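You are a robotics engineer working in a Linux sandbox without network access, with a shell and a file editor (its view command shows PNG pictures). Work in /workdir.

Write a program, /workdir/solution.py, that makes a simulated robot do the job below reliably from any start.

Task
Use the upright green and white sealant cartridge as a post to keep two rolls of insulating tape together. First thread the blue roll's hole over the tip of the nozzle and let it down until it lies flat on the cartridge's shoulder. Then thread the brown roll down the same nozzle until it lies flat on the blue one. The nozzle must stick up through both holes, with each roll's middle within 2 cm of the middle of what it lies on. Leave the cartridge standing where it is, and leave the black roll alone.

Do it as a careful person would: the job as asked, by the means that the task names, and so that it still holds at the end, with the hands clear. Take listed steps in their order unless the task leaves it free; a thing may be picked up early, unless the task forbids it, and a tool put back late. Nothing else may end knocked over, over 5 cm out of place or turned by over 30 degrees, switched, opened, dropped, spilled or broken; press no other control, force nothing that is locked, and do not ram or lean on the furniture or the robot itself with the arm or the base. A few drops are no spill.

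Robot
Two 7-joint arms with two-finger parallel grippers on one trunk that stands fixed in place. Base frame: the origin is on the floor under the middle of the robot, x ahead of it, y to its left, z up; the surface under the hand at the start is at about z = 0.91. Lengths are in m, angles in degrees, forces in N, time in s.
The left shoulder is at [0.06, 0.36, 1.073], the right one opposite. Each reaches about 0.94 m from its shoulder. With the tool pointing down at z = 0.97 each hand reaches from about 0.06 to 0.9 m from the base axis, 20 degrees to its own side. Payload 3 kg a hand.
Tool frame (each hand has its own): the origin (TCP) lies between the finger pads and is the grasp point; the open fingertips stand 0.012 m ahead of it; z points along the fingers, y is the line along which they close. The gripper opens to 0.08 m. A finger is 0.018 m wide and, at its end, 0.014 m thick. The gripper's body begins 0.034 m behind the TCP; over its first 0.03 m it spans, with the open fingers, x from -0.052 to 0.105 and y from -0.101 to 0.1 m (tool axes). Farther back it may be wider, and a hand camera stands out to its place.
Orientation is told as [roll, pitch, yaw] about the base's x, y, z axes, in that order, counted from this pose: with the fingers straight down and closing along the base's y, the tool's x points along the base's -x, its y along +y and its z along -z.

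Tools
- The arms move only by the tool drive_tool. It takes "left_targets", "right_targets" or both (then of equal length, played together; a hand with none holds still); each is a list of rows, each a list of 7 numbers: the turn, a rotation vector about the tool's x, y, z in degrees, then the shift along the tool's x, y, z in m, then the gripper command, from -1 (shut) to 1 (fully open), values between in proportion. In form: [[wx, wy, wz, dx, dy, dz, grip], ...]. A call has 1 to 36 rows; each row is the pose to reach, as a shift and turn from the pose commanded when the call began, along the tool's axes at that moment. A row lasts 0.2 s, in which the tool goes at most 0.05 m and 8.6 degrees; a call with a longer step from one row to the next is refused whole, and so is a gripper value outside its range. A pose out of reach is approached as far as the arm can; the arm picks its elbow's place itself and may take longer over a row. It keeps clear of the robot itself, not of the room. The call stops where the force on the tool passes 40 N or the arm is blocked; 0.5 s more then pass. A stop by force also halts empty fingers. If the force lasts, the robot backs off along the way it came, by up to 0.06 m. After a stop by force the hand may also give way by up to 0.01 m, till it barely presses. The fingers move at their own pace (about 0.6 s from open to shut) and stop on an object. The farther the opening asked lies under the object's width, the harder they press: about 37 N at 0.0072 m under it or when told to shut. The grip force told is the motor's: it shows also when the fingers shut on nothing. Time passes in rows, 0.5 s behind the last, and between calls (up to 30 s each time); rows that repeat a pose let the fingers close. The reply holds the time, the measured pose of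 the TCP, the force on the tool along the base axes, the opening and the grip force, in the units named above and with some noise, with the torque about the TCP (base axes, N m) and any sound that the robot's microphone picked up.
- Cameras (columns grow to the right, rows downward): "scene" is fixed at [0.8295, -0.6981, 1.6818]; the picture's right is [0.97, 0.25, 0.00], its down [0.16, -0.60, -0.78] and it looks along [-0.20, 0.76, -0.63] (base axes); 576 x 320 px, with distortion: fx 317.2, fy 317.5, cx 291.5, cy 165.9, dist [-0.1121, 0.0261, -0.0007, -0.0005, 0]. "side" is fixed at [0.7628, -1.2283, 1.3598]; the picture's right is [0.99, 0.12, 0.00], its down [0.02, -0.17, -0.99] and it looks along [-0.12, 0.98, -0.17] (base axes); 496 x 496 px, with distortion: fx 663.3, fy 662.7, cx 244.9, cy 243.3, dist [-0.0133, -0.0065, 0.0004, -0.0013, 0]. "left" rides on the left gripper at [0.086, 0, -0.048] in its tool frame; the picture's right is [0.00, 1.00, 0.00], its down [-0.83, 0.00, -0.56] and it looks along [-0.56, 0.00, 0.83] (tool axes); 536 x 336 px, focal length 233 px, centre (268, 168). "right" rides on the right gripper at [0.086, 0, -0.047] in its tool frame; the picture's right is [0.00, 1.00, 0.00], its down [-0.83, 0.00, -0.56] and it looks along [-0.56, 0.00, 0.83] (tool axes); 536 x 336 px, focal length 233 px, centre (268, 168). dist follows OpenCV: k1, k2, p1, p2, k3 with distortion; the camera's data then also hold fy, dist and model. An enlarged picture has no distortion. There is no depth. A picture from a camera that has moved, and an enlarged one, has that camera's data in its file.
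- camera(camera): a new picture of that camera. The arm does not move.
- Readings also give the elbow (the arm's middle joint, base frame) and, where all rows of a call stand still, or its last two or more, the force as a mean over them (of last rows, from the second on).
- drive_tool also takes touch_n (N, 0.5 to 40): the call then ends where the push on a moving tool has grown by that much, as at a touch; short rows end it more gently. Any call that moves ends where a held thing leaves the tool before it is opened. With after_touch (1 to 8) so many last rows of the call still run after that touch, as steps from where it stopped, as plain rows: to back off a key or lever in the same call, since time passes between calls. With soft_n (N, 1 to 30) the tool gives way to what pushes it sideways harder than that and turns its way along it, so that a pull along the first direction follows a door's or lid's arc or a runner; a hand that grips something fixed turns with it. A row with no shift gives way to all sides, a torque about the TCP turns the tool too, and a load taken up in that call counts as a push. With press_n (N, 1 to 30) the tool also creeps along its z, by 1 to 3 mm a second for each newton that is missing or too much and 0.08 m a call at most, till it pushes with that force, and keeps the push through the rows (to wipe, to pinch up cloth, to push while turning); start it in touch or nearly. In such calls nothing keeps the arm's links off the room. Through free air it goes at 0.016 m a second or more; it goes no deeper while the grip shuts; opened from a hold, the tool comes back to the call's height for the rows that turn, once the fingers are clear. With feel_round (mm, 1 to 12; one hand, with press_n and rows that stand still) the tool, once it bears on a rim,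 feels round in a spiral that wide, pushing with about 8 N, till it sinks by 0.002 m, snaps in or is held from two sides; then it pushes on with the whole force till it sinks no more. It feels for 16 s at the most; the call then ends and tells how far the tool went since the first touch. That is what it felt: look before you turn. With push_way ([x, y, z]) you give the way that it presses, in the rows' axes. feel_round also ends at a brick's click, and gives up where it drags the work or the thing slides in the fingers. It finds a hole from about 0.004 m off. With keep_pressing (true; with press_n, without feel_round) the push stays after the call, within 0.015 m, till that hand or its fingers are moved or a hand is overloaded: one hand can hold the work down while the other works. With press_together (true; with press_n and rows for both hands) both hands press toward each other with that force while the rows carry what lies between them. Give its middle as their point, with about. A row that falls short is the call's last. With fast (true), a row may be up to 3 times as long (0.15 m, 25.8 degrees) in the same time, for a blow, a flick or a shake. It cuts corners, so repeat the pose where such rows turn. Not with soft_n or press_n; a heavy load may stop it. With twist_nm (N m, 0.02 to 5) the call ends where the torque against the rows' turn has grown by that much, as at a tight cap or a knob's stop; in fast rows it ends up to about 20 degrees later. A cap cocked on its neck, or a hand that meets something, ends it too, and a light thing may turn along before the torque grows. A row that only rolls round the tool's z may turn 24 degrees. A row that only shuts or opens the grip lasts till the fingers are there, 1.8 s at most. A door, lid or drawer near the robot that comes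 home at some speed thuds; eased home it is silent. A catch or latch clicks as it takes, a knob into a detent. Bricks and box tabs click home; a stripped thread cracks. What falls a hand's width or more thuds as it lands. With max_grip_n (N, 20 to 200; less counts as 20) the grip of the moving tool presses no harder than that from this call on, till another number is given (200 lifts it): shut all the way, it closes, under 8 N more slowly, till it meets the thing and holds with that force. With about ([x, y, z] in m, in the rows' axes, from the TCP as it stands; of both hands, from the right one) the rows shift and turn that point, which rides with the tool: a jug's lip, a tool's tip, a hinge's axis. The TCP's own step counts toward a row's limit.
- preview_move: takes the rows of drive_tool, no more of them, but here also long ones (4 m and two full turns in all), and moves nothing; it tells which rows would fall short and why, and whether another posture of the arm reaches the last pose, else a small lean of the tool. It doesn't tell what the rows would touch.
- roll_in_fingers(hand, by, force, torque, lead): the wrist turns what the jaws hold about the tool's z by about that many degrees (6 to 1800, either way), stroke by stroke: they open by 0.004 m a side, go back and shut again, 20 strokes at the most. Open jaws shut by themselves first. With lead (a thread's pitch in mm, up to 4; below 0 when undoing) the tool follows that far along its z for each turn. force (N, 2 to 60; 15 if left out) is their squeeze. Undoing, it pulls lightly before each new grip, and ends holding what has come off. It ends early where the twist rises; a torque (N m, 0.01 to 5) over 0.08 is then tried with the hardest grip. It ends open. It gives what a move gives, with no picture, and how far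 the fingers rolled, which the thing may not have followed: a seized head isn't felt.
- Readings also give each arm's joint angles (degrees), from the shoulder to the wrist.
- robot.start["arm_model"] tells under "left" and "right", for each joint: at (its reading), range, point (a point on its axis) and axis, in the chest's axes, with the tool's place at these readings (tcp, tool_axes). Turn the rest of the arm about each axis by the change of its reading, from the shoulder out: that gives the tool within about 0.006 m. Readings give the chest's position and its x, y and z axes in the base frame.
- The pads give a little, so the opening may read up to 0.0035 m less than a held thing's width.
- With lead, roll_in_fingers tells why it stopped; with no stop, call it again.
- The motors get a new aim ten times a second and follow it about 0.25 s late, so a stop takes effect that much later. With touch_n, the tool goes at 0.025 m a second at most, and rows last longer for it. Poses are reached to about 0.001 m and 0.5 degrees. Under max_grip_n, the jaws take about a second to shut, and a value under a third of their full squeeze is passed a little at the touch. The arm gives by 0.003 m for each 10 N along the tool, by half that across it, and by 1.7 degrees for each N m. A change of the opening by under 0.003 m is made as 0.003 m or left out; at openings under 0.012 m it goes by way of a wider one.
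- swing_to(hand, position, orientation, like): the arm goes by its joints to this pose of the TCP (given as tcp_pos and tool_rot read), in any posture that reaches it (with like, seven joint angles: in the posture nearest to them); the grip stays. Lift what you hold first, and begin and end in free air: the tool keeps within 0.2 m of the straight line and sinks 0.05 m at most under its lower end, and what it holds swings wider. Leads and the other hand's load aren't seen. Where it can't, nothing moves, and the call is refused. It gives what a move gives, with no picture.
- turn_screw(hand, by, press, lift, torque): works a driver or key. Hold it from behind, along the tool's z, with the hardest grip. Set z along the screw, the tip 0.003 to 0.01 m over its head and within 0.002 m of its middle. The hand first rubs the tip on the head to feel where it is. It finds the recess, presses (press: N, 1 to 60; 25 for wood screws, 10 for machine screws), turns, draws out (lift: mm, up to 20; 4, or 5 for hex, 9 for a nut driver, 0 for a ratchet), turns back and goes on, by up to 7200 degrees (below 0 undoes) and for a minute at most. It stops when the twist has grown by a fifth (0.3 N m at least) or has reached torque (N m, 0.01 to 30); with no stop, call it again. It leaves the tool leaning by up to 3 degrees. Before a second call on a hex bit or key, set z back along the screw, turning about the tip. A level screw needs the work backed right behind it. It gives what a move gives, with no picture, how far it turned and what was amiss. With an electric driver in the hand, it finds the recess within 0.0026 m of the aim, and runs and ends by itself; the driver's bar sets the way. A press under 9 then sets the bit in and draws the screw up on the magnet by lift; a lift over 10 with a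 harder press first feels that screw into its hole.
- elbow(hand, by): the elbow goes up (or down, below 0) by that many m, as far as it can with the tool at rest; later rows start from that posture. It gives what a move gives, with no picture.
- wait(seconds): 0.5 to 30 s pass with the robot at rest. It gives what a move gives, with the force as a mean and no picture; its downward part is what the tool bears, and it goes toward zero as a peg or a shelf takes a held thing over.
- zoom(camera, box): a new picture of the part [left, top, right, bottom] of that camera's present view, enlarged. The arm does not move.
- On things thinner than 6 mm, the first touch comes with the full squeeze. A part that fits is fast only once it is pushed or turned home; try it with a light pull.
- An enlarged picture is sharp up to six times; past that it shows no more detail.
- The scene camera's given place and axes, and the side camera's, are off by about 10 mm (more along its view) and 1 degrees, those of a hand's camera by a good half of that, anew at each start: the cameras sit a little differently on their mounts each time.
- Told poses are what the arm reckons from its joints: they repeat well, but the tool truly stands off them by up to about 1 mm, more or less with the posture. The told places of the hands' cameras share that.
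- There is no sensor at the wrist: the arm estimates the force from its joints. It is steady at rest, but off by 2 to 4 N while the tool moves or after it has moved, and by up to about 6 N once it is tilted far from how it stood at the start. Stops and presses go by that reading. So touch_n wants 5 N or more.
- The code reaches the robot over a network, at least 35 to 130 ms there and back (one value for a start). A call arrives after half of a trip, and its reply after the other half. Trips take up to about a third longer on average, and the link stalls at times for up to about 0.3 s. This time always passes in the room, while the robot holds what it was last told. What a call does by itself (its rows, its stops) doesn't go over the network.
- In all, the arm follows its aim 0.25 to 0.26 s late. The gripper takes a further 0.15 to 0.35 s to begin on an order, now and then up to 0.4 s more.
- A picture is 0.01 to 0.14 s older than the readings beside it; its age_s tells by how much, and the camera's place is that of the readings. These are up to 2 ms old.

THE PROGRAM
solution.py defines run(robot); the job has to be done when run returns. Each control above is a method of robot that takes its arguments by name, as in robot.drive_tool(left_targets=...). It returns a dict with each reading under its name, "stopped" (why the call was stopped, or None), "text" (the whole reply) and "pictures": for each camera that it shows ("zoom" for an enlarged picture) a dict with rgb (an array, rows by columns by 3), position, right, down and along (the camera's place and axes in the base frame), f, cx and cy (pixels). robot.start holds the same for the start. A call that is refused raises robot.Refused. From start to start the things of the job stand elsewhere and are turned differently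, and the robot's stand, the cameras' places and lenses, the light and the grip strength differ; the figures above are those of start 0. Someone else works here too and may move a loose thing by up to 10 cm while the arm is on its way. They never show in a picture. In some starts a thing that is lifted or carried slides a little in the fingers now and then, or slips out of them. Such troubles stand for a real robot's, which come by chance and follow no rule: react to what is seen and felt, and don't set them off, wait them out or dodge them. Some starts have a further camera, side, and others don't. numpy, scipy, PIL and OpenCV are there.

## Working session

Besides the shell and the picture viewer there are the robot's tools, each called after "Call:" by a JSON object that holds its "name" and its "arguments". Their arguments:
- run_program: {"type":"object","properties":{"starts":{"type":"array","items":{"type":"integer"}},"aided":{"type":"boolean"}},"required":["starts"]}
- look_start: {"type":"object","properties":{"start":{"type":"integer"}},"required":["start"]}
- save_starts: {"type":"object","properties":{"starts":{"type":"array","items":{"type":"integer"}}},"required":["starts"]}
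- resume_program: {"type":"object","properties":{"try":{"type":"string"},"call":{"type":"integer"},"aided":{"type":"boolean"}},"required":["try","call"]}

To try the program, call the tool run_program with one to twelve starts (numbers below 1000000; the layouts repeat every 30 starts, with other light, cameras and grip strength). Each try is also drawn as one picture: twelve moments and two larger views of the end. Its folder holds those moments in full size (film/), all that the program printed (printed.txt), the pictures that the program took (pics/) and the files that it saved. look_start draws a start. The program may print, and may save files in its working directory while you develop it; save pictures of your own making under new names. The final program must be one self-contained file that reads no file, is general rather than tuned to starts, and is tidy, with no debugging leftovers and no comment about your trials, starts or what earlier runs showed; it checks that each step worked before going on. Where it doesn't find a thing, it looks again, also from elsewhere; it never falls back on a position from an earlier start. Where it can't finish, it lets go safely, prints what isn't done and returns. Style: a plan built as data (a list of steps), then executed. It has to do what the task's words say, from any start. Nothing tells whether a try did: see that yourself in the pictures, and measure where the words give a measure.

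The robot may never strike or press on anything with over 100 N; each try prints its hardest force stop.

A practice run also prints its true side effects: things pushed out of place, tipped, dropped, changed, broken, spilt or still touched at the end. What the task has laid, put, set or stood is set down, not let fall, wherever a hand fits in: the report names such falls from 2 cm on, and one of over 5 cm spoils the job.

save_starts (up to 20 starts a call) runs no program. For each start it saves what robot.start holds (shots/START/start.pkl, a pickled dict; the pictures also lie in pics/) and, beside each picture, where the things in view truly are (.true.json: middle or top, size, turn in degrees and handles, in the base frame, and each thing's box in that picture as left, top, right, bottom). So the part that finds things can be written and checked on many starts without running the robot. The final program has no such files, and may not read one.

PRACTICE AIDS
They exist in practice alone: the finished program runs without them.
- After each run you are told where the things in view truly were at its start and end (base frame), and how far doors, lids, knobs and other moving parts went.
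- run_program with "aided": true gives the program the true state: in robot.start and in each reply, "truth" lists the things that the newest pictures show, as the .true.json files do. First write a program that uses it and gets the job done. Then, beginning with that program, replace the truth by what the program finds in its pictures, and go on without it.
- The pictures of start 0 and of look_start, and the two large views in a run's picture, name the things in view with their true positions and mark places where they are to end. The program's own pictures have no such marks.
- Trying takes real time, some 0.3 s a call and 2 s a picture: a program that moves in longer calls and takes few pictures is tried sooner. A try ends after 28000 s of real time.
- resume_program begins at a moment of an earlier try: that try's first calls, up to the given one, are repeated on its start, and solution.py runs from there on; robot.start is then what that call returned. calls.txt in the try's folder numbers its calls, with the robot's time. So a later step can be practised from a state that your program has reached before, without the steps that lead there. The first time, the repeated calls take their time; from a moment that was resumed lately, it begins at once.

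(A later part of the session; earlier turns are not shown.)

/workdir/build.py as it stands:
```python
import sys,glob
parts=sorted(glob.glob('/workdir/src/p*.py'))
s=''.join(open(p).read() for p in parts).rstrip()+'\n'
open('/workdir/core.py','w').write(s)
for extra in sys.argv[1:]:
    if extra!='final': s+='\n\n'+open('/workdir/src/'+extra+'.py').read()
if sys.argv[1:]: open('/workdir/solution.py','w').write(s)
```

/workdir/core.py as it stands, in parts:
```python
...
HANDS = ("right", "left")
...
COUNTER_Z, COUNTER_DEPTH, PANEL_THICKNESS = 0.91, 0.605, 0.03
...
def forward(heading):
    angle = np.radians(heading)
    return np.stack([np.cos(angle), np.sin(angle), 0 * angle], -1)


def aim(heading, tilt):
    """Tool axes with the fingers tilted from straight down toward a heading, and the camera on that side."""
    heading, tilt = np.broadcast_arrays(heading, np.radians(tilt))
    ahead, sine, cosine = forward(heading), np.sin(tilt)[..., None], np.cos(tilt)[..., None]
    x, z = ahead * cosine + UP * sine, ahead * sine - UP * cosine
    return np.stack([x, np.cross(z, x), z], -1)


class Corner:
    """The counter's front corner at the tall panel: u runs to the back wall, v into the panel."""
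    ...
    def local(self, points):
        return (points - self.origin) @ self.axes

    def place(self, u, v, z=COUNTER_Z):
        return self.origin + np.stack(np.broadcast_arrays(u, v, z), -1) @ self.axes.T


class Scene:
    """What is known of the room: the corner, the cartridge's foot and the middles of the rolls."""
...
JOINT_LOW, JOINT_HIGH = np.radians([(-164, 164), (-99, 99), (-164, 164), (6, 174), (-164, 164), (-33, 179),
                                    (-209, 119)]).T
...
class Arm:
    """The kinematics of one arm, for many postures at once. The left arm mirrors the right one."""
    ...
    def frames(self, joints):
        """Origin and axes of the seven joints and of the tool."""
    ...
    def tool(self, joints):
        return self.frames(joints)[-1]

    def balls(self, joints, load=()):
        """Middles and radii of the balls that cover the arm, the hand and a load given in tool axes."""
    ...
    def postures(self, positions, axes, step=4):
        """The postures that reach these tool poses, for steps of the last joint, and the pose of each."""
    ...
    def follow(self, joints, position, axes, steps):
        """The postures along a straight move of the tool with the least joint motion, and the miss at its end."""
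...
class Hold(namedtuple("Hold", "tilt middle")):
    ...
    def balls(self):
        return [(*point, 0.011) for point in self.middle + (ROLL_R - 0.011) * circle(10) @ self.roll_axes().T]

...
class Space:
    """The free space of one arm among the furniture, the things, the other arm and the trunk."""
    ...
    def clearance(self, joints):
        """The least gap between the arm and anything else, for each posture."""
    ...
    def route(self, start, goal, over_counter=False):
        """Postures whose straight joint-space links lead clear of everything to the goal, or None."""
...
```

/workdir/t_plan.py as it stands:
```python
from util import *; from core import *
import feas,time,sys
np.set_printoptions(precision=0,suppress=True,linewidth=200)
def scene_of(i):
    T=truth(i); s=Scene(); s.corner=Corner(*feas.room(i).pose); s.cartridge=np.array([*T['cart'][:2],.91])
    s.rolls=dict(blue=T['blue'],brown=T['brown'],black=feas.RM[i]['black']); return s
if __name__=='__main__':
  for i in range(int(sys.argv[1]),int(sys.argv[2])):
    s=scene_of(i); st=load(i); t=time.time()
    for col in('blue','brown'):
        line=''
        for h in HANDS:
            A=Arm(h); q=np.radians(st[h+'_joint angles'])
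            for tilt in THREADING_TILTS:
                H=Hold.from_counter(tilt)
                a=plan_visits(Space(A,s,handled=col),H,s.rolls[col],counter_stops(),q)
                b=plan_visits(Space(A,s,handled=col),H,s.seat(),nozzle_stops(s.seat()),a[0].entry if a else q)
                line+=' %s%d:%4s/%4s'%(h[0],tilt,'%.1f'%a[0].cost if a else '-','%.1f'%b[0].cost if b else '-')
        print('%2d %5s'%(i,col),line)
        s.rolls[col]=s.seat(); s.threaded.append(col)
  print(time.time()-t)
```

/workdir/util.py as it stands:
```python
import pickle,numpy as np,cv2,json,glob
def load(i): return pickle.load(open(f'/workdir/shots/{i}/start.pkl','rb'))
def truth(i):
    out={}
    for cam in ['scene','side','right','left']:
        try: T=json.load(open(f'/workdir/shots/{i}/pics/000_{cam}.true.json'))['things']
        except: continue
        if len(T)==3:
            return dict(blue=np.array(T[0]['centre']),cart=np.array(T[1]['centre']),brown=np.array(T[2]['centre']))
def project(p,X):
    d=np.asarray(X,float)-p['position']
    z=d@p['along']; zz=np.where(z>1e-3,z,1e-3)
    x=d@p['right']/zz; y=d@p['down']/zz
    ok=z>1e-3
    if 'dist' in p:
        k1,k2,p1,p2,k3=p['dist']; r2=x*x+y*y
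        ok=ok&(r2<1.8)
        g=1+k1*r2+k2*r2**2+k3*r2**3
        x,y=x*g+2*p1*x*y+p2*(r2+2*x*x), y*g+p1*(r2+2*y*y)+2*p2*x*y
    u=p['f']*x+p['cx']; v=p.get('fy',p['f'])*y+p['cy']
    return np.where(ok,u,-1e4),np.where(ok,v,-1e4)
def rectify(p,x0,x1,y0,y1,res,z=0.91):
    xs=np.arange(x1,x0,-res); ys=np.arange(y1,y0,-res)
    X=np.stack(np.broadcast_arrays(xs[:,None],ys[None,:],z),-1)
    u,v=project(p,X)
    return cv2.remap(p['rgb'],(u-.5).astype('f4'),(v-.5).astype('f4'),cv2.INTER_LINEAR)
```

```bash
cd /workdir && cat runs/007_start7/calls.txt; python3 - <<'EOF'
from t_plan import *
np.set_printoptions(precision=3,suppress=True,linewidth=200)
for i in range(30):
    st=load(i); print(i,*[(st[h+'_tcp_pos'],st[h+'_joint angles']) for h in HANDS])
EOF
```

```text
0 ([0.4685, -0.2165, 1.3894], [8.5, -13.9, 8.6, 85.8, 2.1, 107.9, 17.5]) ([0.3847, 0.144, 1.3919], [21.4, -21.2, 8.4, 92.1, 3.2, 108.9, 30.3])
1 ([0.4475, -0.1875, 1.3588], [12.0, -18.3, 9.0, 95.0, 2.9, 103.1, 21.2]) ([0.3034, 0.1456, 1.3915], [29.6, -31.6, 6.7, 100.5, 3.9, 111.0, 36.7])
2 ([0.3323, 0.0451, 1.3889], [50.1, -3.4, 5.7, 74.5, 0.3, 108.9, 55.9]) ([0.2633, 0.4074, 1.4112], [5.1, -46.4, -6.5, 105.1, -5.6, 121.0, -2.3])
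3 ([0.5104, -0.2356, 1.382], [10.7, -8.3, 4.1, 81.3, 0.6, 107.0, 15.0]) ([0.5731, 0.3597, 1.3064], [5.4, -5.8, -5.0, 90.5, -0.5, 95.3, 0.4])
4 ([0.4689, -0.1249, 1.3801], [22.6, -7.6, 6.4, 80.7, 0.9, 106.9, 29.2]) ([0.4291, 0.2268, 1.3792], [9.2, -21.9, 7.4, 95.0, 2.9, 106.8, 16.9])
5 ([0.458, -0.1606, 1.39], [16.6, -11.6, 8.1, 83.3, 1.7, 108.2, 25.1]) ([0.3998, 0.275, 1.4041], [3.7, -26.3, 6.4, 94.5, 3.0, 111.6, 10.6])
6 ([0.4764, -0.2251, 1.3368], [6.0, -17.6, 9.3, 97.9, 2.8, 99.6, 15.4]) ([0.3977, 0.1044, 1.346], [26.1, -19.3, 8.2, 98.0, 2.8, 101.2, 34.6])
7 ([0.442, -0.3302, 1.4098], [-2.4, -20.1, 4.7, 88.2, 1.7, 111.9, 2.7]) ([0.5732, 0.3603, 1.3065], [-0.5, -5.7, 0.4, 90.5, 0.0, 95.3, 0.0])
8 ([0.4103, 0.0203, 1.3334], [42.0, -3.1, 5.2, 83.2, 0.3, 100.0, 47.2]) ([0.4295, 0.3484, 1.423], [5.1, -20.8, -2.2, 86.6, -0.8, 114.2, 2.8])
9 ([0.4647, -0.1406, 1.39], [21.3, -8.6, 6.2, 80.1, 0.9, 108.6, 27.8]) ([0.3007, 0.1498, 1.4353], [29.4, -27.5, 6.6, 89.7, 3.4, 117.6, 36.8])
10 ([0.389, -0.1313, 1.4148], [20.9, -16.9, 10.1, 84.2, 3.2, 112.4, 31.8]) ([0.4489, 0.1855, 1.3604], [12.9, -17.7, 8.6, 94.2, 2.7, 103.4, 21.6])
11 ([0.3977, -0.1027, 1.3907], [26.7, -15.3, 8.1, 86.9, 2.2, 108.2, 35.3]) ([0.395, 0.2822, 1.4145], [5.5, -25.9, 4.6, 92.3, 2.2, 113.6, 10.7])
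12 ([0.4752, -0.4023, 1.3607], [2.1, -19.2, -5.8, 95.7, -2.0, 103.4, -3.9]) ([0.3343, 0.0276, 1.4112], [41.7, -11.8, 6.9, 79.9, 1.7, 111.8, 48.9])
13 ([0.4323, -0.219, 1.3921], [8.4, -19.7, 8.7, 90.7, 3.0, 108.9, 17.8]) ([0.5732, 0.3601, 1.3068], [-0.1, -5.8, 0.1, 90.4, 0.0, 95.3, 0.0])
14 ([0.4929, -0.1971, 1.3406], [10.4, -12.9, 8.5, 92.7, 1.9, 100.0, 19.0]) ([0.4618, 0.2423, 1.3637], [12.7, -18.7, 2.7, 94.9, 0.8, 103.7, 15.4])
15 ([0.3917, -0.1228, 1.4122], [22.8, -15.9, 9.5, 83.7, 2.8, 112.0, 33.0]) ([0.3697, 0.178, 1.3526], [20.1, -29.6, 6.6, 105.7, 3.3, 103.7, 26.6])
16 ([0.3761, -0.1637, 1.4372], [18.9, -18.9, 8.7, 82.0, 3.1, 116.6, 28.6]) ([0.4549, 0.1685, 1.3397], [17.6, -17.1, 6.4, 97.0, 1.9, 100.0, 24.1])
17 ([0.4494, -0.1828, 1.3997], [10.3, -13.9, 11.1, 83.8, 2.8, 109.8, 22.0]) ([0.3148, 0.1194, 1.3619], [33.6, -30.1, 6.0, 104.5, 3.2, 105.6, 39.9])
18 ([0.4237, -0.2366, 1.4238], [5.5, -18.7, 9.2, 84.3, 3.2, 114.1, 15.5]) ([0.3978, 0.1022, 1.3854], [29.8, -15.7, 5.7, 88.3, 1.6, 107.3, 35.8])
19 ([0.4463, -0.19, 1.3495], [11.9, -19.4, 8.8, 97.4, 3.1, 101.8, 20.9]) ([0.4229, 0.2376, 1.3401], [8.4, -26.6, 6.9, 105.3, 3.2, 101.1, 15.3])
20 ([0.4425, -0.1988, 1.3998], [10.3, -16.0, 9.4, 86.0, 2.8, 109.8, 20.3]) ([0.3108, 0.1267, 1.4034], [30.2, -27.7, 7.6, 95.5, 3.8, 111.9, 38.4])
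21 ([0.4426, -0.1991, 1.3948], [9.0, -16.7, 10.3, 87.4, 3.1, 109.0, 19.8]) ([0.3, 0.1503, 1.4237], [24.6, -29.4, 9.2, 93.0, 5.0, 115.9, 34.7])
22 ([0.4054, -0.065, 1.3816], [31.5, -10.8, 7.5, 83.9, 1.5, 106.8, 39.3]) ([0.4195, 0.3431, 1.3377], [2.6, -30.3, 0.0, 108.9, 0.0, 101.4, 2.7])
23 ([0.411, -0.258, 1.4299], [4.9, -20.9, 7.4, 85.2, 2.9, 115.5, 13.1]) ([0.3165, 0.112, 1.4414], [28.0, -21.0, 10.3, 82.9, 4.1, 117.7, 39.6])
24 ([0.4082, 0.0448, 1.3139], [42.7, -1.4, 6.4, 84.2, 0.1, 97.1, 49.2]) ([0.3422, 0.419, 1.4017], [3.8, -36.2, -7.9, 101.6, -5.0, 114.4, -4.7])
25 ([0.3536, -0.3928, 1.4286], [4.1, -31.8, -5.4, 94.1, -3.2, 117.6, -2.0]) ([0.3341, -0.0332, 1.3721], [44.2, -7.1, 9.7, 81.4, 1.2, 105.6, 54.1])
26 ([0.4547, -0.2951, 1.3597], [3.0, -22.0, 4.4, 98.4, 1.9, 103.6, 7.6]) ([0.3932, 0.1176, 1.3752], [22.1, -19.1, 10.2, 93.0, 3.5, 105.8, 32.7])
27 ([0.3174, -0.111, 1.4432], [32.8, -20.3, 7.3, 82.3, 2.9, 117.8, 41.0]) ([0.4571, 0.1643, 1.3697], [12.0, -14.2, 11.3, 89.2, 2.8, 104.8, 23.7])
28 ([0.4491, -0.1827, 1.3659], [13.3, -17.2, 8.5, 92.8, 2.6, 104.1, 22.0]) ([0.3798, 0.1558, 1.4199], [20.0, -19.9, 8.5, 86.1, 3.3, 113.5, 29.3])
29 ([0.4322, -0.2201, 1.4257], [6.7, -16.1, 10.1, 81.4, 3.1, 114.4, 17.6]) ([0.4526, 0.1745, 1.3504], [13.2, -17.3, 9.3, 95.4, 2.9, 101.6, 22.6])cat: runs/007_start7/calls.txt: No such file or directory
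```

View /workdir/runs/007_start11/film.png

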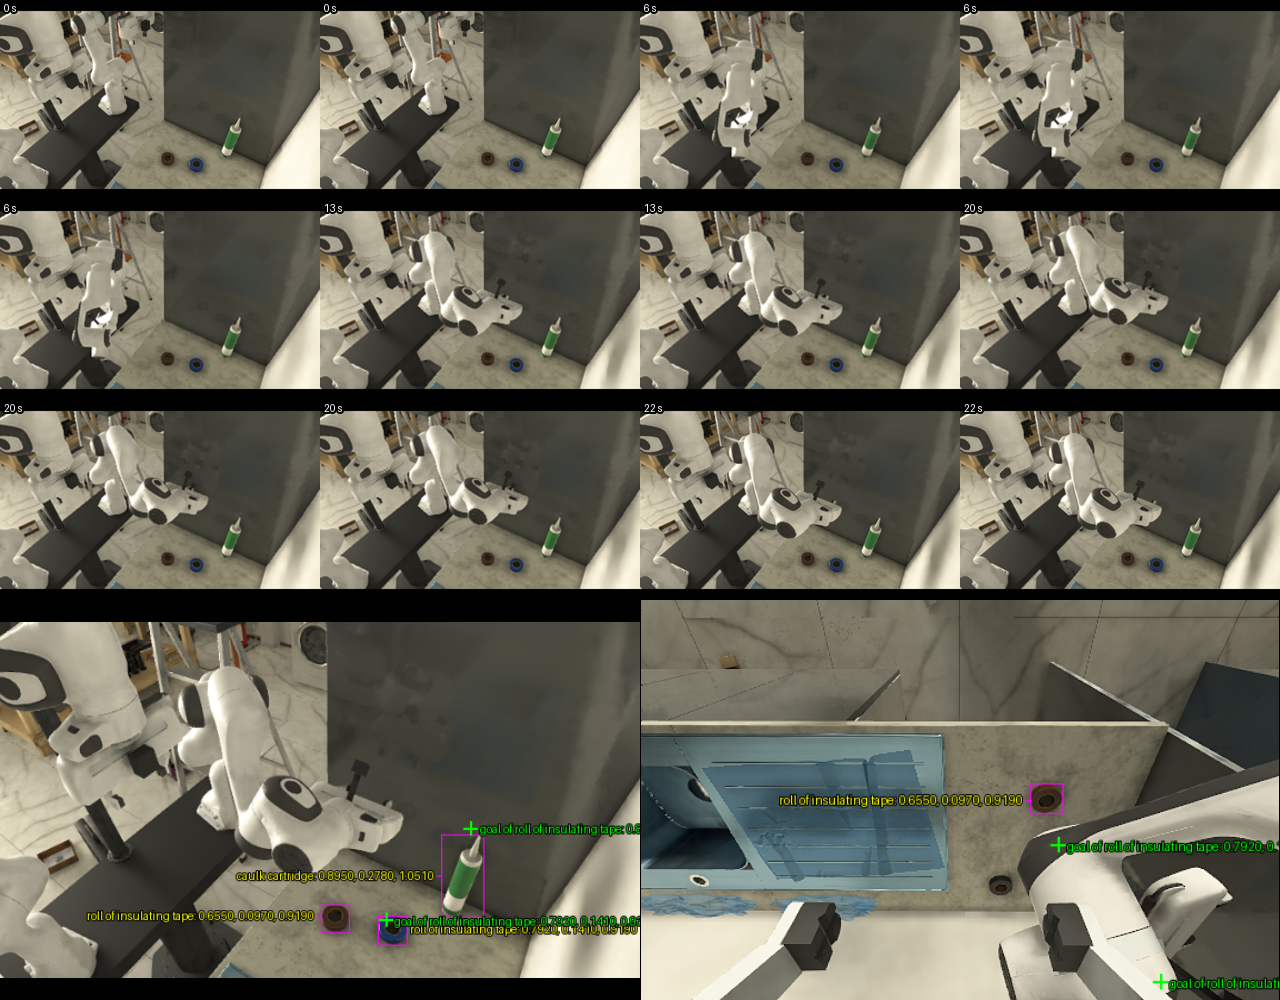

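```bash
cd /workdir && cat > src/probe.py <<'EOF'
def untold(e): return Rotation.from_euler('xyz',e,degrees=True).as_matrix()@np.diag([-1,1,-1])
def told(R): return Rotation.from_matrix(R@np.diag([-1,1,-1])).as_euler('xyz',degrees=True)
def run(robot):
    np.set_printoptions(precision=4,suppress=True,linewidth=200)
    h='right'; A=Arm(h); st=dict(robot.start)
    def q(): return np.radians(st[h+'_joint angles'])
    def pose(): return np.array(st[h+'_tcp_pos']),untold(st[h+'_tool_rot'])
    def sw(k):
        pp,RR=A.tool(k)
        try: st.update(robot.swing_to(hand=h,position=list(pp[0]),orientation=list(told(RR[0])),like=list(np.degrees(k))))
        except robot.Refused as e: print('refused',np.degrees(k).round(),pp,told(RR[0]),e); return
        print('  ok',np.degrees(k).round(),'dev',np.degrees(q()-k).round(1),st['stopped'],st['clock'])
    q0=q(); g=np.radians([6.327,32.187,2.841,70.955,101.657,-9.014,79.])
    for f in(.5,.1,.2,.3,.4,.5,.6,.7,.8,1): sw(q0+f*(g-q0))
    def move(d,n,g,**k):
        d=pose()[1].T@np.array(d)
        st.update(robot.drive_tool(**{h+'_targets':[[0,0,0,*(d*i/n),g] for i in range(1,n+1)]},**k))
        print('  at',pose()[0],st[h+'_contact_force'],st['stopped'])
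    def goto(p,R):
        Q,_=A.postures(p,R,2); c=np.linalg.norm(Q-np.radians([0,30,0,90,0,20,-180]),axis=1); sw(Q[c.argmin()])
    goto(np.array([.7,-.36,1.3]),aim(0,50))
    goto(np.array([.88,-.36,1.22]),aim(0,75))
    f=forward(0.)
    if abs(pose()[0][0]-.88)<.01:
        move([0,0,0],4,-1)
        move(.075*f,36,-1,touch_n=6)
        print('WALL',(pose()[0]@f+.0139))
        move(-.2*f,15,1)
    goto(np.array([.70,-.14,1.1]),aim(0,50))
    for t in(45,50,55,60):
        goto(np.array([.70,-.14,.97]),aim(0,t))
        if pose()[0][2]>1: continue
        move([0,0,-.03],5,1)
        move([0,0,-.025],36,1,touch_n=6); print('TILT',t,pose()[0][2]-.91,told(pose()[1]))
        move([0,0,.05],5,1)
EOF
python3 build.py probe
```

```text
(no output)
```

Call:
{"name": "run_program", "arguments": {"starts": [7], "aided": true}}

```text
start 7: the program ran to its end; ended at 72 s after 32 calls; force stops 0; side effects: none; picture: runs/008_start7/film.png
truly, at the start (base frame, m): roll of insulating tape middle [0.419, -0.05, 0.919], turned -179.0 degrees; caulk cartridge middle [0.917, -0.196, 1.051], turned 3.0 degrees; roll of insulating tape middle [0.543, -0.292, 0.919], turned 44.0 degrees
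truly, at the end (base frame, m): roll of insulating tape middle [0.418, -0.051, 0.919], turned -179.0 degrees; caulk cartridge middle [0.917, -0.196, 1.051], turned 3.0 degrees; roll of insulating tape middle [0.543, -0.292, 0.919], turned 44.0 degrees; roll of insulating tape middle [0.843, -0.23, 0.919], turned -90.0 degrees
9.    4.  116.    1.   23. -181.] dev [ 2.4  0.1 -2.3 -0.1 -0.7  0.   0.3] None 16.8
  ok [  -0.   29.    0.   92.    1.  -15. -181.] dev [  4.6   0.3 -10.5  -1.4 -22.3   0.1  25.4] None 18.6
  at [ 0.8799 -0.3602  1.2202] [3.1, 3.5, 1.4] None
  at [ 0.9359 -0.3597  1.2204] [3.1, 4.1, 0.7] stopped in row 29 (right hand): the force on the tool changed by as much as was asked; the commanded pose now lies on the row's line, as far along as the tool got
WALL 0.9498
  at [ 0.7363 -0.3608  1.2197] [3.6, 3.0, 0.9] None
  ok [  26.    8.  -11.  118.  -64.   12. -105.] dev [ 2.6  0.1 -2.6 -0.1  0.3 -0.1 -0. ] None 32.9
  ok [  65.   30.  -44.  124.   17.   -7. -165.] dev [-0.6 -0.4 -0.2  0.3 -4.6 -0.   3.8] None 35.4
  at [ 0.6998 -0.1401  0.9398] [0.8, 2.7, 2.2] None
  at [ 0.6994 -0.1401  0.9243] [1.2, 3.2, 2.9] stopped in row 28 (right hand): the force on the tool changed by as much as was asked; the commanded pose now lies on the row's line, as far along as the tool got
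TILT 45 0.01429999999999998 [   0.1   44.8 -179.9]
  at [ 0.6998 -0.1401  0.9741] [1.7, 3.2, 0.8] None
  ok [  64.   32.  -40.  124.   31.  -14. -177.] dev [  2.5   0.6  -6.4   1.9 -20.1   0.   19.5] None 45.8
  at [ 0.6999 -0.1405  0.94  ] [1.2, 2.9, 2.1] None
  at [ 0.6994 -0.1406  0.9241] [1.9, 3.3, 2.2] stopped in row 29 (right hand): the force on the tool changed by as much as was asked; the commanded pose now lies on the row's line, as far along as the tool got
TILT 50 0.014100000000000001 [   0.1   50.1 -179.9]
  at [ 0.7    -0.1405  0.9738] [3.3, 3.0, -0.5] None
  ok [  48.   30.  -19.  121.   49.  -25. -199.] dev [ 2.8  0.2 -3.6  0.8 -3.   1.1  3.8] None 56.9
  at [ 0.7006 -0.1401  0.9398] [2.2, 4.3, 1.3] None
  at [ 0.7028 -0.1387  0.9303] [1.6, 3.6, 1.5] stopped in row 29 (right hand): the arm was blocked (forearm on something outside); the commanded pose is now the measured one
TILT 55 0.020299999999999985 [ -1.2  55.6 178.9]
  at [ 0.7026 -0.1388  0.9787] [3.4, 2.3, 0.8] None
  ok [  47.   32.  -19.  122.   41.  -32. -191.] dev [ 2.5  0.5 -3.4  0.6 -2.3  0.8  3.5] None 67.5
  at [ 0.7009 -0.1398  0.9459] [2.5, 3.7, 1.3] stopped in row 5 (right hand): the arm was blocked (forearm on something outside); the commanded pose is now the measured one
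  at [ 0.7017 -0.1397  0.9455] [2.6, 3.6, 1.2] stopped in row 5 (right hand): the arm was blocked; the commanded pose is now the measured one
TILT 60 0.035499999999999976 [ -0.7  60.1 179.4]
  at [ 0.702  -0.1396  0.996 ] [2.6, 2.6, 0.4] None
```

```bash
cd /workdir && head -14 runs/008_start7/printed.txt; python3 - <<'EOF'
from t_plan import *
np.set_printoptions(precision=3,suppress=True,linewidth=200)
A=Arm('right')
for q in ([50.8,30.2,-22.6,121.8,46,-23.9,-195.2],[49.5,32.5,-22.4,122.6,38.7,-31.2,-187.5]):
    q=np.radians(q); 
    for z in (.9303,.9455):
        P,_=A.follow(q,np.array([.702,-.139,z]),A.tool(q)[1],3); C,r=A.balls(P[0,-1]); d=C[0,:,2]-r-.91; k=np.argsort(d)[:4]; print(z,k,d[k],C[0,k[0]])
EOF
```

```text
refused [ 2.  6.  4. 80. 52. 51. 41.] [[ 0.7426 -0.2099  1.4398]] [ 63.9816  10.3829 -46.205 ] it found no way there; nothing moved
  ok [ -2. -15.   5.  86.  12. 100.  10.] dev [-0.3  0.3  0.3 -0.4  0.1  0.3  0.1] None 1.3
  ok [ -1. -10.   4.  85.  22.  88.  18.] dev [-0.5  0.2  0.5 -0.4  0.1  0.3  0.1] None 2.3
  ok [ 0. -4.  4. 83. 32. 76. 26.] dev [-0.9  0.3  0.8 -0.5 -0.1  0.6 -0.1] None 3.4
  ok [ 1.  1.  4. 81. 42. 64. 33.] dev [-1.3 -0.   1.3 -0.  -0.3  0.1  0.2] None 4.4
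  ok [ 2.  6.  4. 80. 52. 51. 41.] dev [-1.8 -0.   1.9  0.  -0.2 -0.  -0. ] None 5.5
  ok [ 3. 11.  4. 78. 62. 39. 48.] dev [-2.2  0.1  2.6 -0.2 -0.9 -0.1  0.6] None 6.5
  ok [ 4. 17.  3. 76. 72. 27. 56.] dev [-2.8  0.1  3.6  0.1 -1.1 -0.7  0.4] None 7.5
  ok [ 5. 22.  3. 74. 82. 15. 64.] dev [-0.3 -0.   0.4 -0.   0.4  0.1 -0.3] None 8.6
  ok [  6.  32.   3.  71. 102.  -9.  79.] dev [-2.4  0.1  3.6  0.  -2.5 -0.9  0.9] None 9.9
  ok [  -4.   -9.    4.  116.    1.   23. -181.] dev [ 2.4  0.1 -2.3 -0.1 -0.7  0.   0.3] None 16.8
  ok [  -0.   29.    0.   92.    1.  -15. -181.] dev [  4.6   0.3 -10.5  -1.4 -22.3   0.1  25.4] None 18.6
  at [ 0.8799 -0.3602  1.2202] [3.1, 3.5, 1.4] None
  at [ 0.9359 -0.3597  1.2204] [3.1, 4.1, 0.7] stopped in row 29 (right hand): the force on the tool changed by as much as was asked; the commanded pose now lies on the row's line, as far along as the tool got
0.9303 [59 57 64 61] [0.006 0.006 0.007 0.008] [ 0.633 -0.146  0.93 ]
0.9455 [59 57 64 61] [0.021 0.021 0.023 0.023] [ 0.633 -0.146  0.945]
0.9303 [22 20 21 59] [-0.012 -0.01  -0.008 -0.001] [ 0.479 -0.142  0.958]
0.9455 [22 20 21 59] [0.003 0.006 0.01  0.015] [ 0.479 -0.14   0.973]
```

View /workdir/runs/008_start7/film.png

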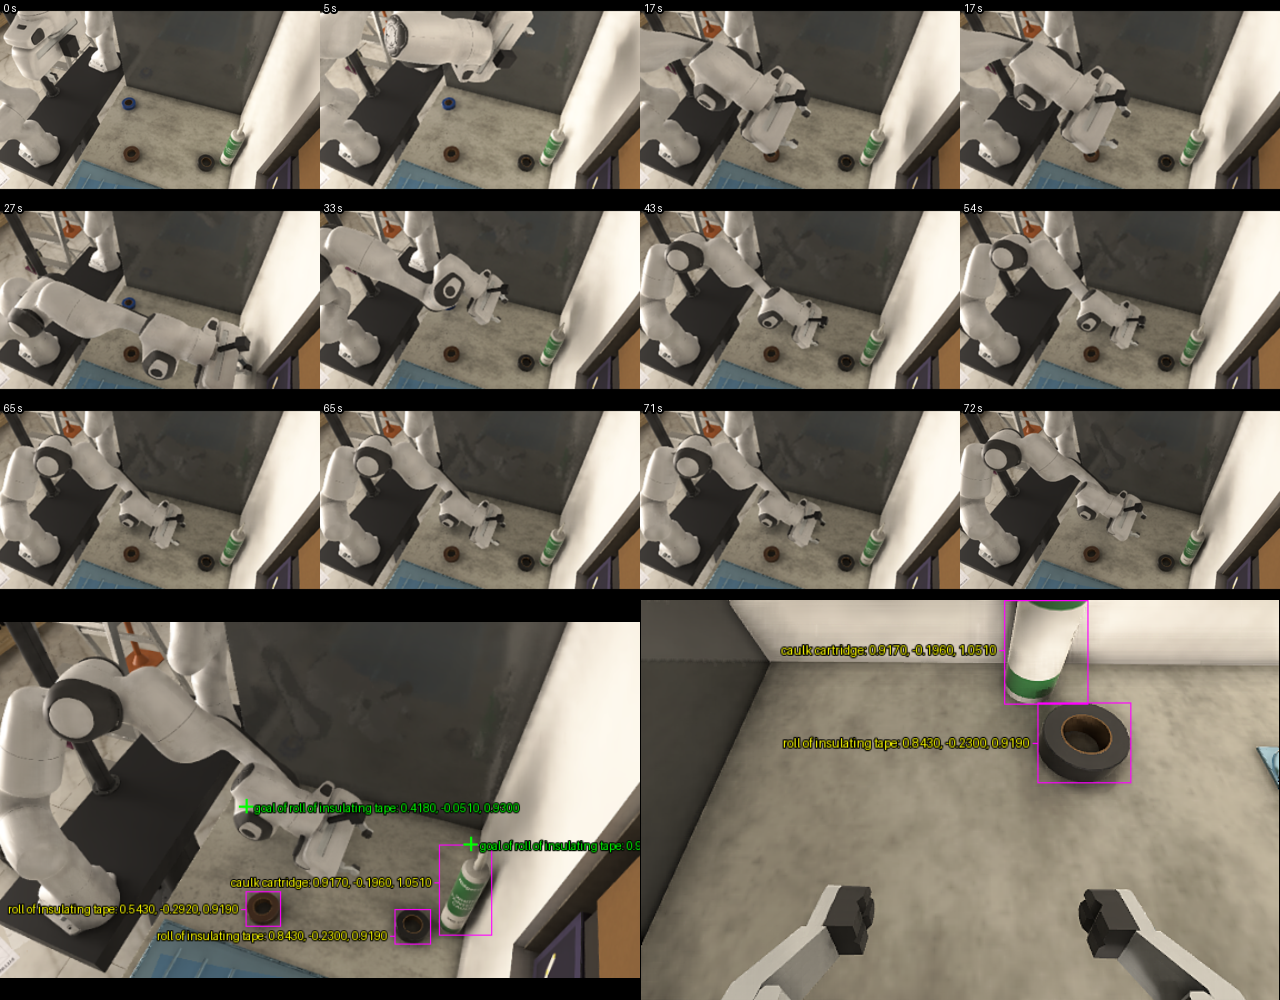

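```bash
cd /workdir && python3 - <<'EOF'
from t_plan import *
np.set_printoptions(precision=3,suppress=True,linewidth=200)
A=Arm('right'); s=scene_of(7)
for q,z in (([50.8,30.2,-22.6,121.8,46,-23.9,-195.2],.9303),([49.5,32.5,-22.4,122.6,38.7,-31.2,-187.5],.9455)):
    q=np.radians(q)
    P,_=A.follow(q,np.array([.702,-.139,z]),A.tool(q)[1],3); C,r=A.balls(P[0,-1]); C=C[0]
    print(np.degrees(P[0,-1]))
    for nm,b in s.rolls.items():
        d=np.hypot(np.maximum(np.hypot(*(C[:,:2]-b[:2]).T)-.034,0),np.maximum(C[:,2]-.929,0))-r; k=np.argsort(d)[:3]; print(nm,k,d[k],C[k[0]])
    d=C[:,2]-r-.91; print('counter',d[12:28])
EOF
cat > src/probe.py <<'EOF'
import pickle
def untold(e): return Rotation.from_euler('xyz',e,degrees=True).as_matrix()@np.diag([-1,1,-1])
def told(R): return Rotation.from_matrix(R@np.diag([-1,1,-1])).as_euler('xyz',degrees=True)
def run(robot):
    np.set_printoptions(precision=1,suppress=True,linewidth=200)
    h='right'; A=Arm(h); st=dict(robot.start); rng=np.random.default_rng(1); log=[]
    s=Scene(); s.corner=Corner(.3449,.0637,0); s.cartridge=np.array([.917,-.196,.91]); sp=Space(A,s)
    def q(): return np.radians(st[h+'_joint angles'])
    def sw(k):
        pp,RR=A.tool(k); a=q()
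        try: st.update(robot.swing_to(hand=h,position=list(pp[0]),orientation=list(told(RR[0])),like=list(np.degrees(k))))
        except robot.Refused as e: print('refused',np.degrees(a).round(),np.degrees(k).round(),e); log.append((a,k,None)); return
        log.append((a,k,q()))
        print('  ok',np.degrees(k).round(),'dev',np.degrees(q()-k).round(1),st['stopped'],st['clock'])
    n=0
    while n<45:
        p=np.array([rng.uniform(.4,.8),rng.uniform(-.6,-.2),rng.uniform(1.2,1.35)])
        Q,_=A.postures(p,aim(rng.uniform(-60,60),rng.uniform(40,60)),2)
        if not len(Q): continue
        Q=Q[(sp.clearance(Q)>.1)&(np.minimum(Q-JOINT_LOW,JOINT_HIGH-Q).min(1)>.15)&(np.abs(Q[:,2])<1.3)&(Q[:,6]<0)]
        if not len(Q): continue
        g=Q[rng.integers(len(Q))]
        if sp.clearance(np.linspace(q(),g,30)).min()<.08: continue
        n+=1; sw(g); sw(g)
    pickle.dump(log,open('swings.pkl','wb'))
EOF
python3 build.py probe
```

```text
[  45.309   34.911  -17.368  120.807   40.706  -27.899 -190.084]
blue [20 21 22] [0.012 0.014 0.027] [ 0.487 -0.086  0.987]
brown [31 38 45] [0.069 0.07  0.078] [ 0.601 -0.21   1.003]
black [64 65 66] [0.085 0.095 0.104] [ 0.704 -0.186  0.929]
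counter [0.296 0.259 0.205 0.179 0.164 0.138 0.112 0.086 0.017 0.023 0.009 0.058 0.106 0.09  0.074 0.049]
[  47.938   35.806  -20.459  121.969   37.118  -33.592 -184.826]
blue [21 20 22] [-0.001  0.002  0.026] [ 0.482 -0.05   0.98 ]
brown [31 38 22] [0.071 0.072 0.079] [ 0.594 -0.209  1.008]
black [64 65 66] [0.086 0.098 0.108] [ 0.704 -0.186  0.944]
counter [0.291 0.253 0.199 0.169 0.152 0.126 0.1   0.073 0.006 0.01  0.003 0.052 0.101 0.088 0.074 0.053]
```

Call:
{"name": "run_program", "arguments": {"starts": [7], "aided": true}}

```text
start 7: the program ran to its end; ended at 170 s after 90 calls; force stops 0; side effects: none; picture: runs/009_start7/film.png
truly, at the start (base frame, m): roll of insulating tape middle [0.419, -0.05, 0.919], turned -179.0 degrees; caulk cartridge middle [0.917, -0.196, 1.051], turned 3.0 degrees; roll of insulating tape middle [0.543, -0.292, 0.919], turned 44.0 degrees
truly, at the end (base frame, m): roll of insulating tape middle [0.419, -0.05, 0.919], turned -179.0 degrees; caulk cartridge middle [0.917, -0.196, 1.051], turned 3.0 degrees; roll of insulating tape middle [0.543, -0.292, 0.919], turned 44.0 degrees; blue protective film middle [0.592, -0.651, 0.915], its own corners [[0.389, -0.45, 0.914], [0.432, -0.905, 0.913], [0.79, -0.872, 0.918], [0.743, -0.391, 0.913]], 95% lying open
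[-1.9  0.2  1.2  0.1  1.  -1.2 -0.5] None 116.8
  ok [ -74.  -29.   47.  119.   29.   40. -191.] dev [ 5.2  2.4 -3.7  0.2 -4.9 -1.1  3.1] None 120.5
  ok [ -74.  -29.   47.  119.   29.   40. -191.] dev [ 5.2  2.4 -3.7  0.3 -5.  -1.1  3.2] None 121.2
  ok [ -39.   12.   54.   97.   -1.   20. -191.] dev [-1.5  0.3  1.6  0.1 -0.8 -0.1  0.6] None 123.9
  ok [ -39.   12.   54.   97.   -1.   20. -191.] dev [-1.1  0.4  1.3 -0.1 -1.3 -0.1  1. ] None 125.4
  ok [ 36. -47. -32. 142. -78.  64. -97.] dev [-2.8  1.2  1.5  0.1  1.3 -2.  -0.5] None 128.5
  ok [ 36. -47. -32. 142. -78.  64. -97.] dev [-2.9  1.2  1.5  0.1  1.4 -2.1 -0.6] None 129.3
  ok [ -53.  -19.   55.  134.   29.    6. -191.] dev [ 3.2  1.1 -3.6  0.4 -6.4 -0.4  5.1] None 132.4
  ok [ -53.  -19.   55.  134.   29.    6. -191.] dev [ 3.1  1.2 -3.5  0.4 -6.6 -0.4  5.3] None 133.2
  ok [ -65.  -28.   41.  139.   29.   16. -191.] dev [ 4.3  1.5 -4.2  0.5 -5.6 -1.1  4. ] None 134.5
  ok [ -65.  -28.   41.  139.   29.   16. -191.] dev [ 4.3  1.4 -4.2  0.5 -5.6 -1.1  4. ] None 135.3
  ok [  62.  -89.  -40.  121.  -47.   84. -191.] dev [-139.8   53.    58.5   -1.5  104.    10.9  282.4] None 142.6
  ok [  62.  -89.  -40.  121.  -47.   84. -191.] dev [-139.8   53.    58.4   -1.5  104.    10.9  282.3] None 143.3
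  ok [ -26.  -31.   11.  126.   13.   43. -191.] dev [ 4.   0.4 -3.1 -0.  -3.  -0.2  2.1] None 150.7
  ok [ -26.  -31.   11.  126.   13.   43. -191.] dev [ 4.   0.3 -3.1 -0.  -3.  -0.2  2.1] None 151.5
  ok [-43.  22.  62.  93. -70.  65. -95.] dev [-0.9  0.8  1.4 -0.1 -1.1  0.6  0.2] None 154.4
  ok [-43.  22.  62.  93. -70.  65. -95.] dev [-0.8  0.7  1.4 -0.1 -1.   0.7  0.3] None 155.2
  ok [  80.  -52.  -74.  129.  -36.   22. -197.] dev [ 0.6 -1.5 -0.1 -0.4 -2.5  1.2  1.7] None 159.8
  ok [  80.  -52.  -74.  129.  -36.   22. -197.] dev [ 0.5 -1.4 -0.1 -0.4 -2.5  1.2  1.7] None 160.6
  ok [  57.   20.  -60.   81.  -11.   58. -133.] dev [-0.7 -0.3  1.1 -0.1 -0.7  0.4  0.6] None 163.4
  ok [  57.   20.  -60.   81.  -11.   58. -133.] dev [-0.7 -0.4  1.1 -0.  -0.8  0.3  0.5] None 164.2
  ok [ 138.  -85.  -50.   90. -135.   99. -133.] dev [-116.1   91.9   29.1    1.5  105.9  -67.    -8. ] None 166.0
  ok [ 138.  -85.  -50.   90. -135.   99. -133.] dev [-116.3   91.8   29.2    1.7  106.5  -67.4   -8.8] None 166.7
  ok [  11.  -62.  -36.  154.  -17.   34. -199.] dev [ 1.4 -1.  -1.1  0.  -3.5  0.3  2.7] None 169.5
  ok [  11.  -62.  -36.  154.  -17.   34. -199.] dev [ 1.8 -1.1 -1.4 -0.2 -3.4  0.5  2.2] None 170.2
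```

```bash
cd /workdir && python3 - <<'EOF'
from t_plan import *
np.set_printoptions(precision=0,suppress=True,linewidth=200)
L=pickle.load(open('runs/009_start7/swings.pkl','rb')); A=Arm('right')
for a,k,g in L[::2]:
    if g is None: print('REF',np.degrees(a),np.degrees(k)); continue
    Ca,_=A.balls(k); Cb,_=A.balls(g)
    print(np.degrees(k),np.degrees(g-k),'ball shift %.0f mm'%(np.linalg.norm(Ca-Cb,axis=2).max()*1000),'elbow',A.frames(k)[3][0][0]*100)
EOF
```

```text
[ 103.  -77.  -64.  124.  -64.   57. -181.] [ -7.  13.  -2.   2.  14. -11.  -7.] ball shift 75 mm elbow [ 20. -64. 118.]
[  61.    9.  -63.   97.  -46.   53. -103.] [ 1.  0. -2.  0.  0. -0. -0.] ball shift 2 mm elbow [ 17. -32. 138.]
[  72.  -51.  -53.  118.  -78.   66. -123.] [-8.  8.  1.  1.  8. -8. -2.] ball shift 49 mm elbow [  6. -58. 131.]
[  62.  -68.  -62.  127.  -43.   54. -197.] [-0.  0.  0. -0.  1. -0. -1.] ball shift 2 mm elbow [ -1. -64. 123.]
[  96.  -56.  -53.  119.  -65.   54. -151.] [-21.  18.   6.   3.  26. -16. -14.] ball shift 121 mm elbow [ 15. -59. 129.]
[ 143.  -75.  -53.   88. -139.  131. -107.] [-19.  39. -28.  -3.  51. -33.  12.] ball shift 188 mm elbow [ 33. -48. 120.]
[  -8.  -46.   19.  150.   12.   19. -177.] [ 2.  1. -2.  0. -5. -0.  3.] ball shift 11 mm elbow [-11. -31. 135.]
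[ 136.  -80.  -54.  100. -136.  116. -113.] [-65.  80.  -7.  -1.  84. -67.   4.] ball shift 345 mm elbow [ 32. -52. 118.]
[  55.  -53.  -67.  138.  -45.   22. -185.] [ 0. -0. -0.  0. -1. -0.  1.] ball shift 3 mm elbow [ -1. -59. 129.]
[  64.  -88.  -54.  130.  -48.   58. -197.] [-127.   59.   73.   -3.  117.   22.  283.] ball shift 491 mm elbow [ -2. -67. 113.]
[  55.  -70.  -31.  140.  -66.   67. -133.] [-37.  14.  15.   4.  32. -25. -20.] ball shift 193 mm elbow [ -6. -61. 125.]
[  95.  -43.  -68.  111.  -24.   37. -199.] [ 0. -0. -0. -0. -1.  1.  1.] ball shift 3 mm elbow [ 15. -55. 132.]
[  75.  -73.  -50.  141.  -53.   58. -173.] [-7.  7.  2.  1.  9. -7. -6.] ball shift 53 mm elbow [  5. -65. 122.]
[  55.  -81.  -47.  143.  -53.   63. -175.] [-7.  7.  1.  1.  8. -7. -5.] ball shift 53 mm elbow [ -6. -65. 118.]
[  25.  -31.  -46.  131.  -23.   31. -181.] [ 1. -0. -0. -0. -1.  0.  1.] ball shift 2 mm elbow [ -2. -46. 137.]
[  13.  -35.   -6.  140.  -42.   23. -135.] [ 1. -0. -1. -0. -1.  0.  0.] ball shift 2 mm elbow [ -5. -39. 138.]
[  70.  -26.  -55.  122.  -45.   34. -147.] [-1.  1.  1.  0.  1. -1. -1.] ball shift 5 mm elbow [  9. -47. 138.]
[ 102.  -90.  -43.  119.  -80.   85. -161.] [-34.  37.  -8.   4.  41. -37. -18.] ball shift 241 mm elbow [ 18. -66. 113.]
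[  58.  -61.  -44.  133.  -31.   42. -189.] [ 0. -0. -0.  0. -1. -0.  0.] ball shift 2 mm elbow [ -2. -60. 128.]
[  89.  -42.  -70.  105.  -40.   42. -179.] [-0.  0.  0.  0.  0. -0. -0.] ball shift 1 mm elbow [ 13. -55. 133.]
[  28.  -28.  -43.  141.   -5.    6. -197.] [ 1. -0. -1.  0. -2. -0.  1.] ball shift 4 mm elbow [  0. -45. 138.]
[ -4. -36.  21. 136. -48.  52. -99.] [ 1.  0. -0.  0. -1.  0.  0.] ball shift 2 mm elbow [ -6. -32. 137.]
[  47.  -44.  -34.  147.  -25.   29. -179.] [ 1. -0. -1. -0. -2.  0.  1.] ball shift 5 mm elbow [ -2. -52. 135.]
[  76.  -83.  -47.  131.  -98.   75. -133.] [-46.  41.   7.   3.  41. -48. -11.] ball shift 282 mm elbow [  4. -67. 117.]
[ -34.  -13.   28.  129.  -23.    4. -149.] [ 1.  0. -2. -0. -3.  0.  2.] ball shift 5 mm elbow [  8. -33. 140.]
[  32.  -39.   -1.  135.  -48.   54. -113.] [-0.  0.  0. -0.  0. -0. -0.] ball shift 2 mm elbow [ -5. -43. 137.]
[ -12.  -21.   -4.  129. -137.  -18.  -51.] [ 0.  0.  0. -0. -1. -0.  0.] ball shift 2 mm elbow [  3. -36. 140.]
[  -7.  -40.   19.  142.  -44.   41. -107.] [ 1.  0. -1. -0. -1.  1.  1.] ball shift 5 mm elbow [ -8. -32. 137.]
[  55.  -42.  -35.  147.   -8.   20. -199.] [ 1. -1. -1. -0. -2.  0.  2.] ball shift 6 mm elbow [  1. -52. 135.]
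[  78.  -65.  -55.  134.  -45.   40. -183.] [-17.  17.   8.   3.  33. -10. -23.] ball shift 120 mm elbow [  7. -63. 125.]
[  60.  -28.  -55.  110.  -53.   57. -131.] [-2.  2.  1.  0.  2. -1. -1.] ball shift 10 mm elbow [  6. -49. 137.]
[  97.  -65.  -56.  119.  -74.   71. -143.] [-17.  21.   0.   2.  21. -19.  -8.] ball shift 125 mm elbow [ 16. -62. 125.]
[ 37. -44. -10. 141. -67.  71. -93.] [-2.  0.  1.  0.  1. -1. -1.] ball shift 7 mm elbow [ -6. -47. 136.]
[ -74.  -29.   47.  119.   29.   40. -191.] [ 5.  2. -4.  0. -5. -1.  3.] ball shift 18 mm elbow [  9. -24. 138.]
[ -39.   12.   54.   97.   -1.   20. -191.] [-2.  0.  2.  0. -1. -0.  1.] ball shift 3 mm elbow [ 19. -38. 137.]
[ 36. -47. -32. 142. -78.  64. -97.] [-3.  1.  2.  0.  1. -2. -1.] ball shift 13 mm elbow [ -6. -50. 134.]
[ -53.  -19.   55.  134.   29.    6. -191.] [ 3.  1. -4.  0. -6. -0.  5.] ball shift 10 mm elbow [  8. -27. 139.]
[ -65.  -28.   41.  139.   29.   16. -191.] [ 4.  1. -4.  1. -6. -1.  4.] ball shift 15 mm elbow [  7. -25. 138.]
[  62.  -89.  -40.  121.  -47.   84. -191.] [-140.   53.   58.   -1.  104.   11.  282.] ball shift 506 mm elbow [ -4. -66. 114.]
[ -26.  -31.   11.  126.   13.   43. -191.] [ 4.  0. -3. -0. -3. -0.  2.] ball shift 11 mm elbow [ -2. -31. 139.]
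[-43.  22.  62.  93. -70.  65. -95.] [-1.  1.  1. -0. -1.  1.  0.] ball shift 4 mm elbow [ 22. -41. 135.]
[  80.  -52.  -74.  129.  -36.   22. -197.] [ 1. -2. -0. -0. -3.  1.  2.] ball shift 9 mm elbow [ 10. -60. 129.]
[  57.   20.  -60.   81.  -11.   58. -133.] [-1. -0.  1. -0. -1.  0.  1.] ball shift 2 mm elbow [ 20. -28. 136.]
[ 138.  -85.  -50.   90. -135.   99. -133.] [-116.   92.   29.    1.  106.  -67.   -8.] ball shift 344 mm elbow [ 33. -52. 116.]
[  11.  -62.  -36.  154.  -17.   34. -199.] [ 1. -1. -1.  0. -4.  0.  3.] ball shift 10 mm elbow [-17. -45. 128.]
```

```bash
cd /workdir
cat > src/probe.py <<'EOF'
import pickle
def untold(e): return Rotation.from_euler('xyz',e,degrees=True).as_matrix()@np.diag([-1,1,-1])
def told(R): return Rotation.from_matrix(R@np.diag([-1,1,-1])).as_euler('xyz',degrees=True)
def run(robot):
    np.set_printoptions(precision=1,suppress=True,linewidth=200)
    st=dict(robot.start); log=[]
    cart=[np.array(t['centre']) for t in st['truth'] if 'cartridge' in t['name']][0]
    s=Scene()
    if abs(cart[0]-.917)<.01:
        h='right'; s.corner=Corner(.3449,.0637,0); s.rolls=dict(a=np.array([.419,-.05,.919]),b=np.array([.543,-.292,.919]),c=np.array([.843,-.23,.919]))
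    else:
        h='left'; s.corner=Corner(.4981,.414,0); s.rolls=dict(a=np.array([.724,.271,.919]),b=np.array([.628,.038,.919]),c=np.array([.873,.12,.919]))
    s.cartridge=cart; A=Arm(h); O=Arm('left' if h=='right' else 'right'); rng=np.random.default_rng(1)
    if h=='left': st.update(robot.swing_to(hand='right',position=[.35,-.45,1.4],orientation=[0,0,0]))
    sp=Space(A,s,O.balls(np.radians(st[O.hand+'_joint angles'])))
    def q(): return np.radians(st[h+'_joint angles'])
    def pose(): return np.array(st[h+'_tcp_pos']),untold(st[h+'_tool_rot'])
    def sw(k):
        pp,RR=A.tool(k)
        try: st.update(robot.swing_to(hand=h,position=list(pp[0]),orientation=list(told(RR[0])),like=list(np.degrees(k))))
        except robot.Refused as e: print('refused',np.degrees(q()).round(),np.degrees(k).round(),e); return False
        return True
    def move(d,n,g=1,**k):
        d=pose()[1].T@np.array(d)
        st.update(robot.drive_tool(**{h+'_targets':[[0,0,0,*(d*i/n),g] for i in range(1,n+1)]},**k))
    def low(qq):
        C,r=A.balls(qq); L=s.corner.local(C[0]); d=np.where(L[:,0]>0,C[0,:,2]-r-.91,1); return d,L
    n=0; tries=0
    while n<16 and tries<4000:
        tries+=1
        p=s.corner.place(rng.uniform(.15,.45),rng.uniform(-.4,-.05),1.2)
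        Q,_=A.postures(p,aim(rng.uniform(-60,90),rng.uniform(60,85)),3)
        if not len(Q): continue
        Q=Q[(sp.clearance(Q)>.05)&(np.minimum(Q-JOINT_LOW,JOINT_HIGH-Q).min(1)>.15)&(np.abs(Q[:,2])<1.3)&(Q[:,1]>-.7)&(Q[:,6]<0)]
        if not len(Q): continue
        g=Q[rng.integers(len(Q))]; R=A.tool(g)[1]
        P,_=A.follow(g,p-[0,0,.3],R,60); P=P[0]; k=[i for i in range(60) if low(P[i])[0].min()<0]
        if not k: continue
        k=k[0]; d,L=low(P[k])
        if d.argmin()>27 or L[d.argmin(),0]<.04 or L[d.argmin(),1]<-.4: continue
        if (np.minimum(P[:k+3]-JOINT_LOW,JOINT_HIGH-P[:k+3]).min()<.08) or sp.clearance(P[:k+1]).min()<.003: continue
        C,r=A.balls(P[k]); 
        if min((np.hypot(np.maximum(np.hypot(*(C[0,:,:2]-b[:2]).T)-.034,0),np.maximum(C[0,:,2]-.929,0))-r).min() for b in s.rolls.values())<.018: continue
        rt=sp.route(q(),g)
        if rt is None: continue
        ok=True
        for w in rt:
            for kk in np.linspace(q(),w,int(np.abs(w-q())[:6].max()/.7)+2)[1:]: ok=ok and sw(kk)
        if not ok: continue
        n+=1; z0=pose()[0][2]
        move([0,0,-(k*.005-.03)],10)
        if not st['stopped']: move([0,0,-.05],36,touch_n=5)
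        d,L=low(q()); log.append((h,q(),st['stopped']))
        print(np.degrees(q()),'ball',d.argmin(),'%.1f'%(d.min()*1000),st[h+'_contact_force'],(st['stopped'] or '')[30:90])
        move([0,0,z0-pose()[0][2]],10)
    pickle.dump(log,open('touch.pkl','wb'))
EOF
python3 build.py probe
```

```text
(no output)
```

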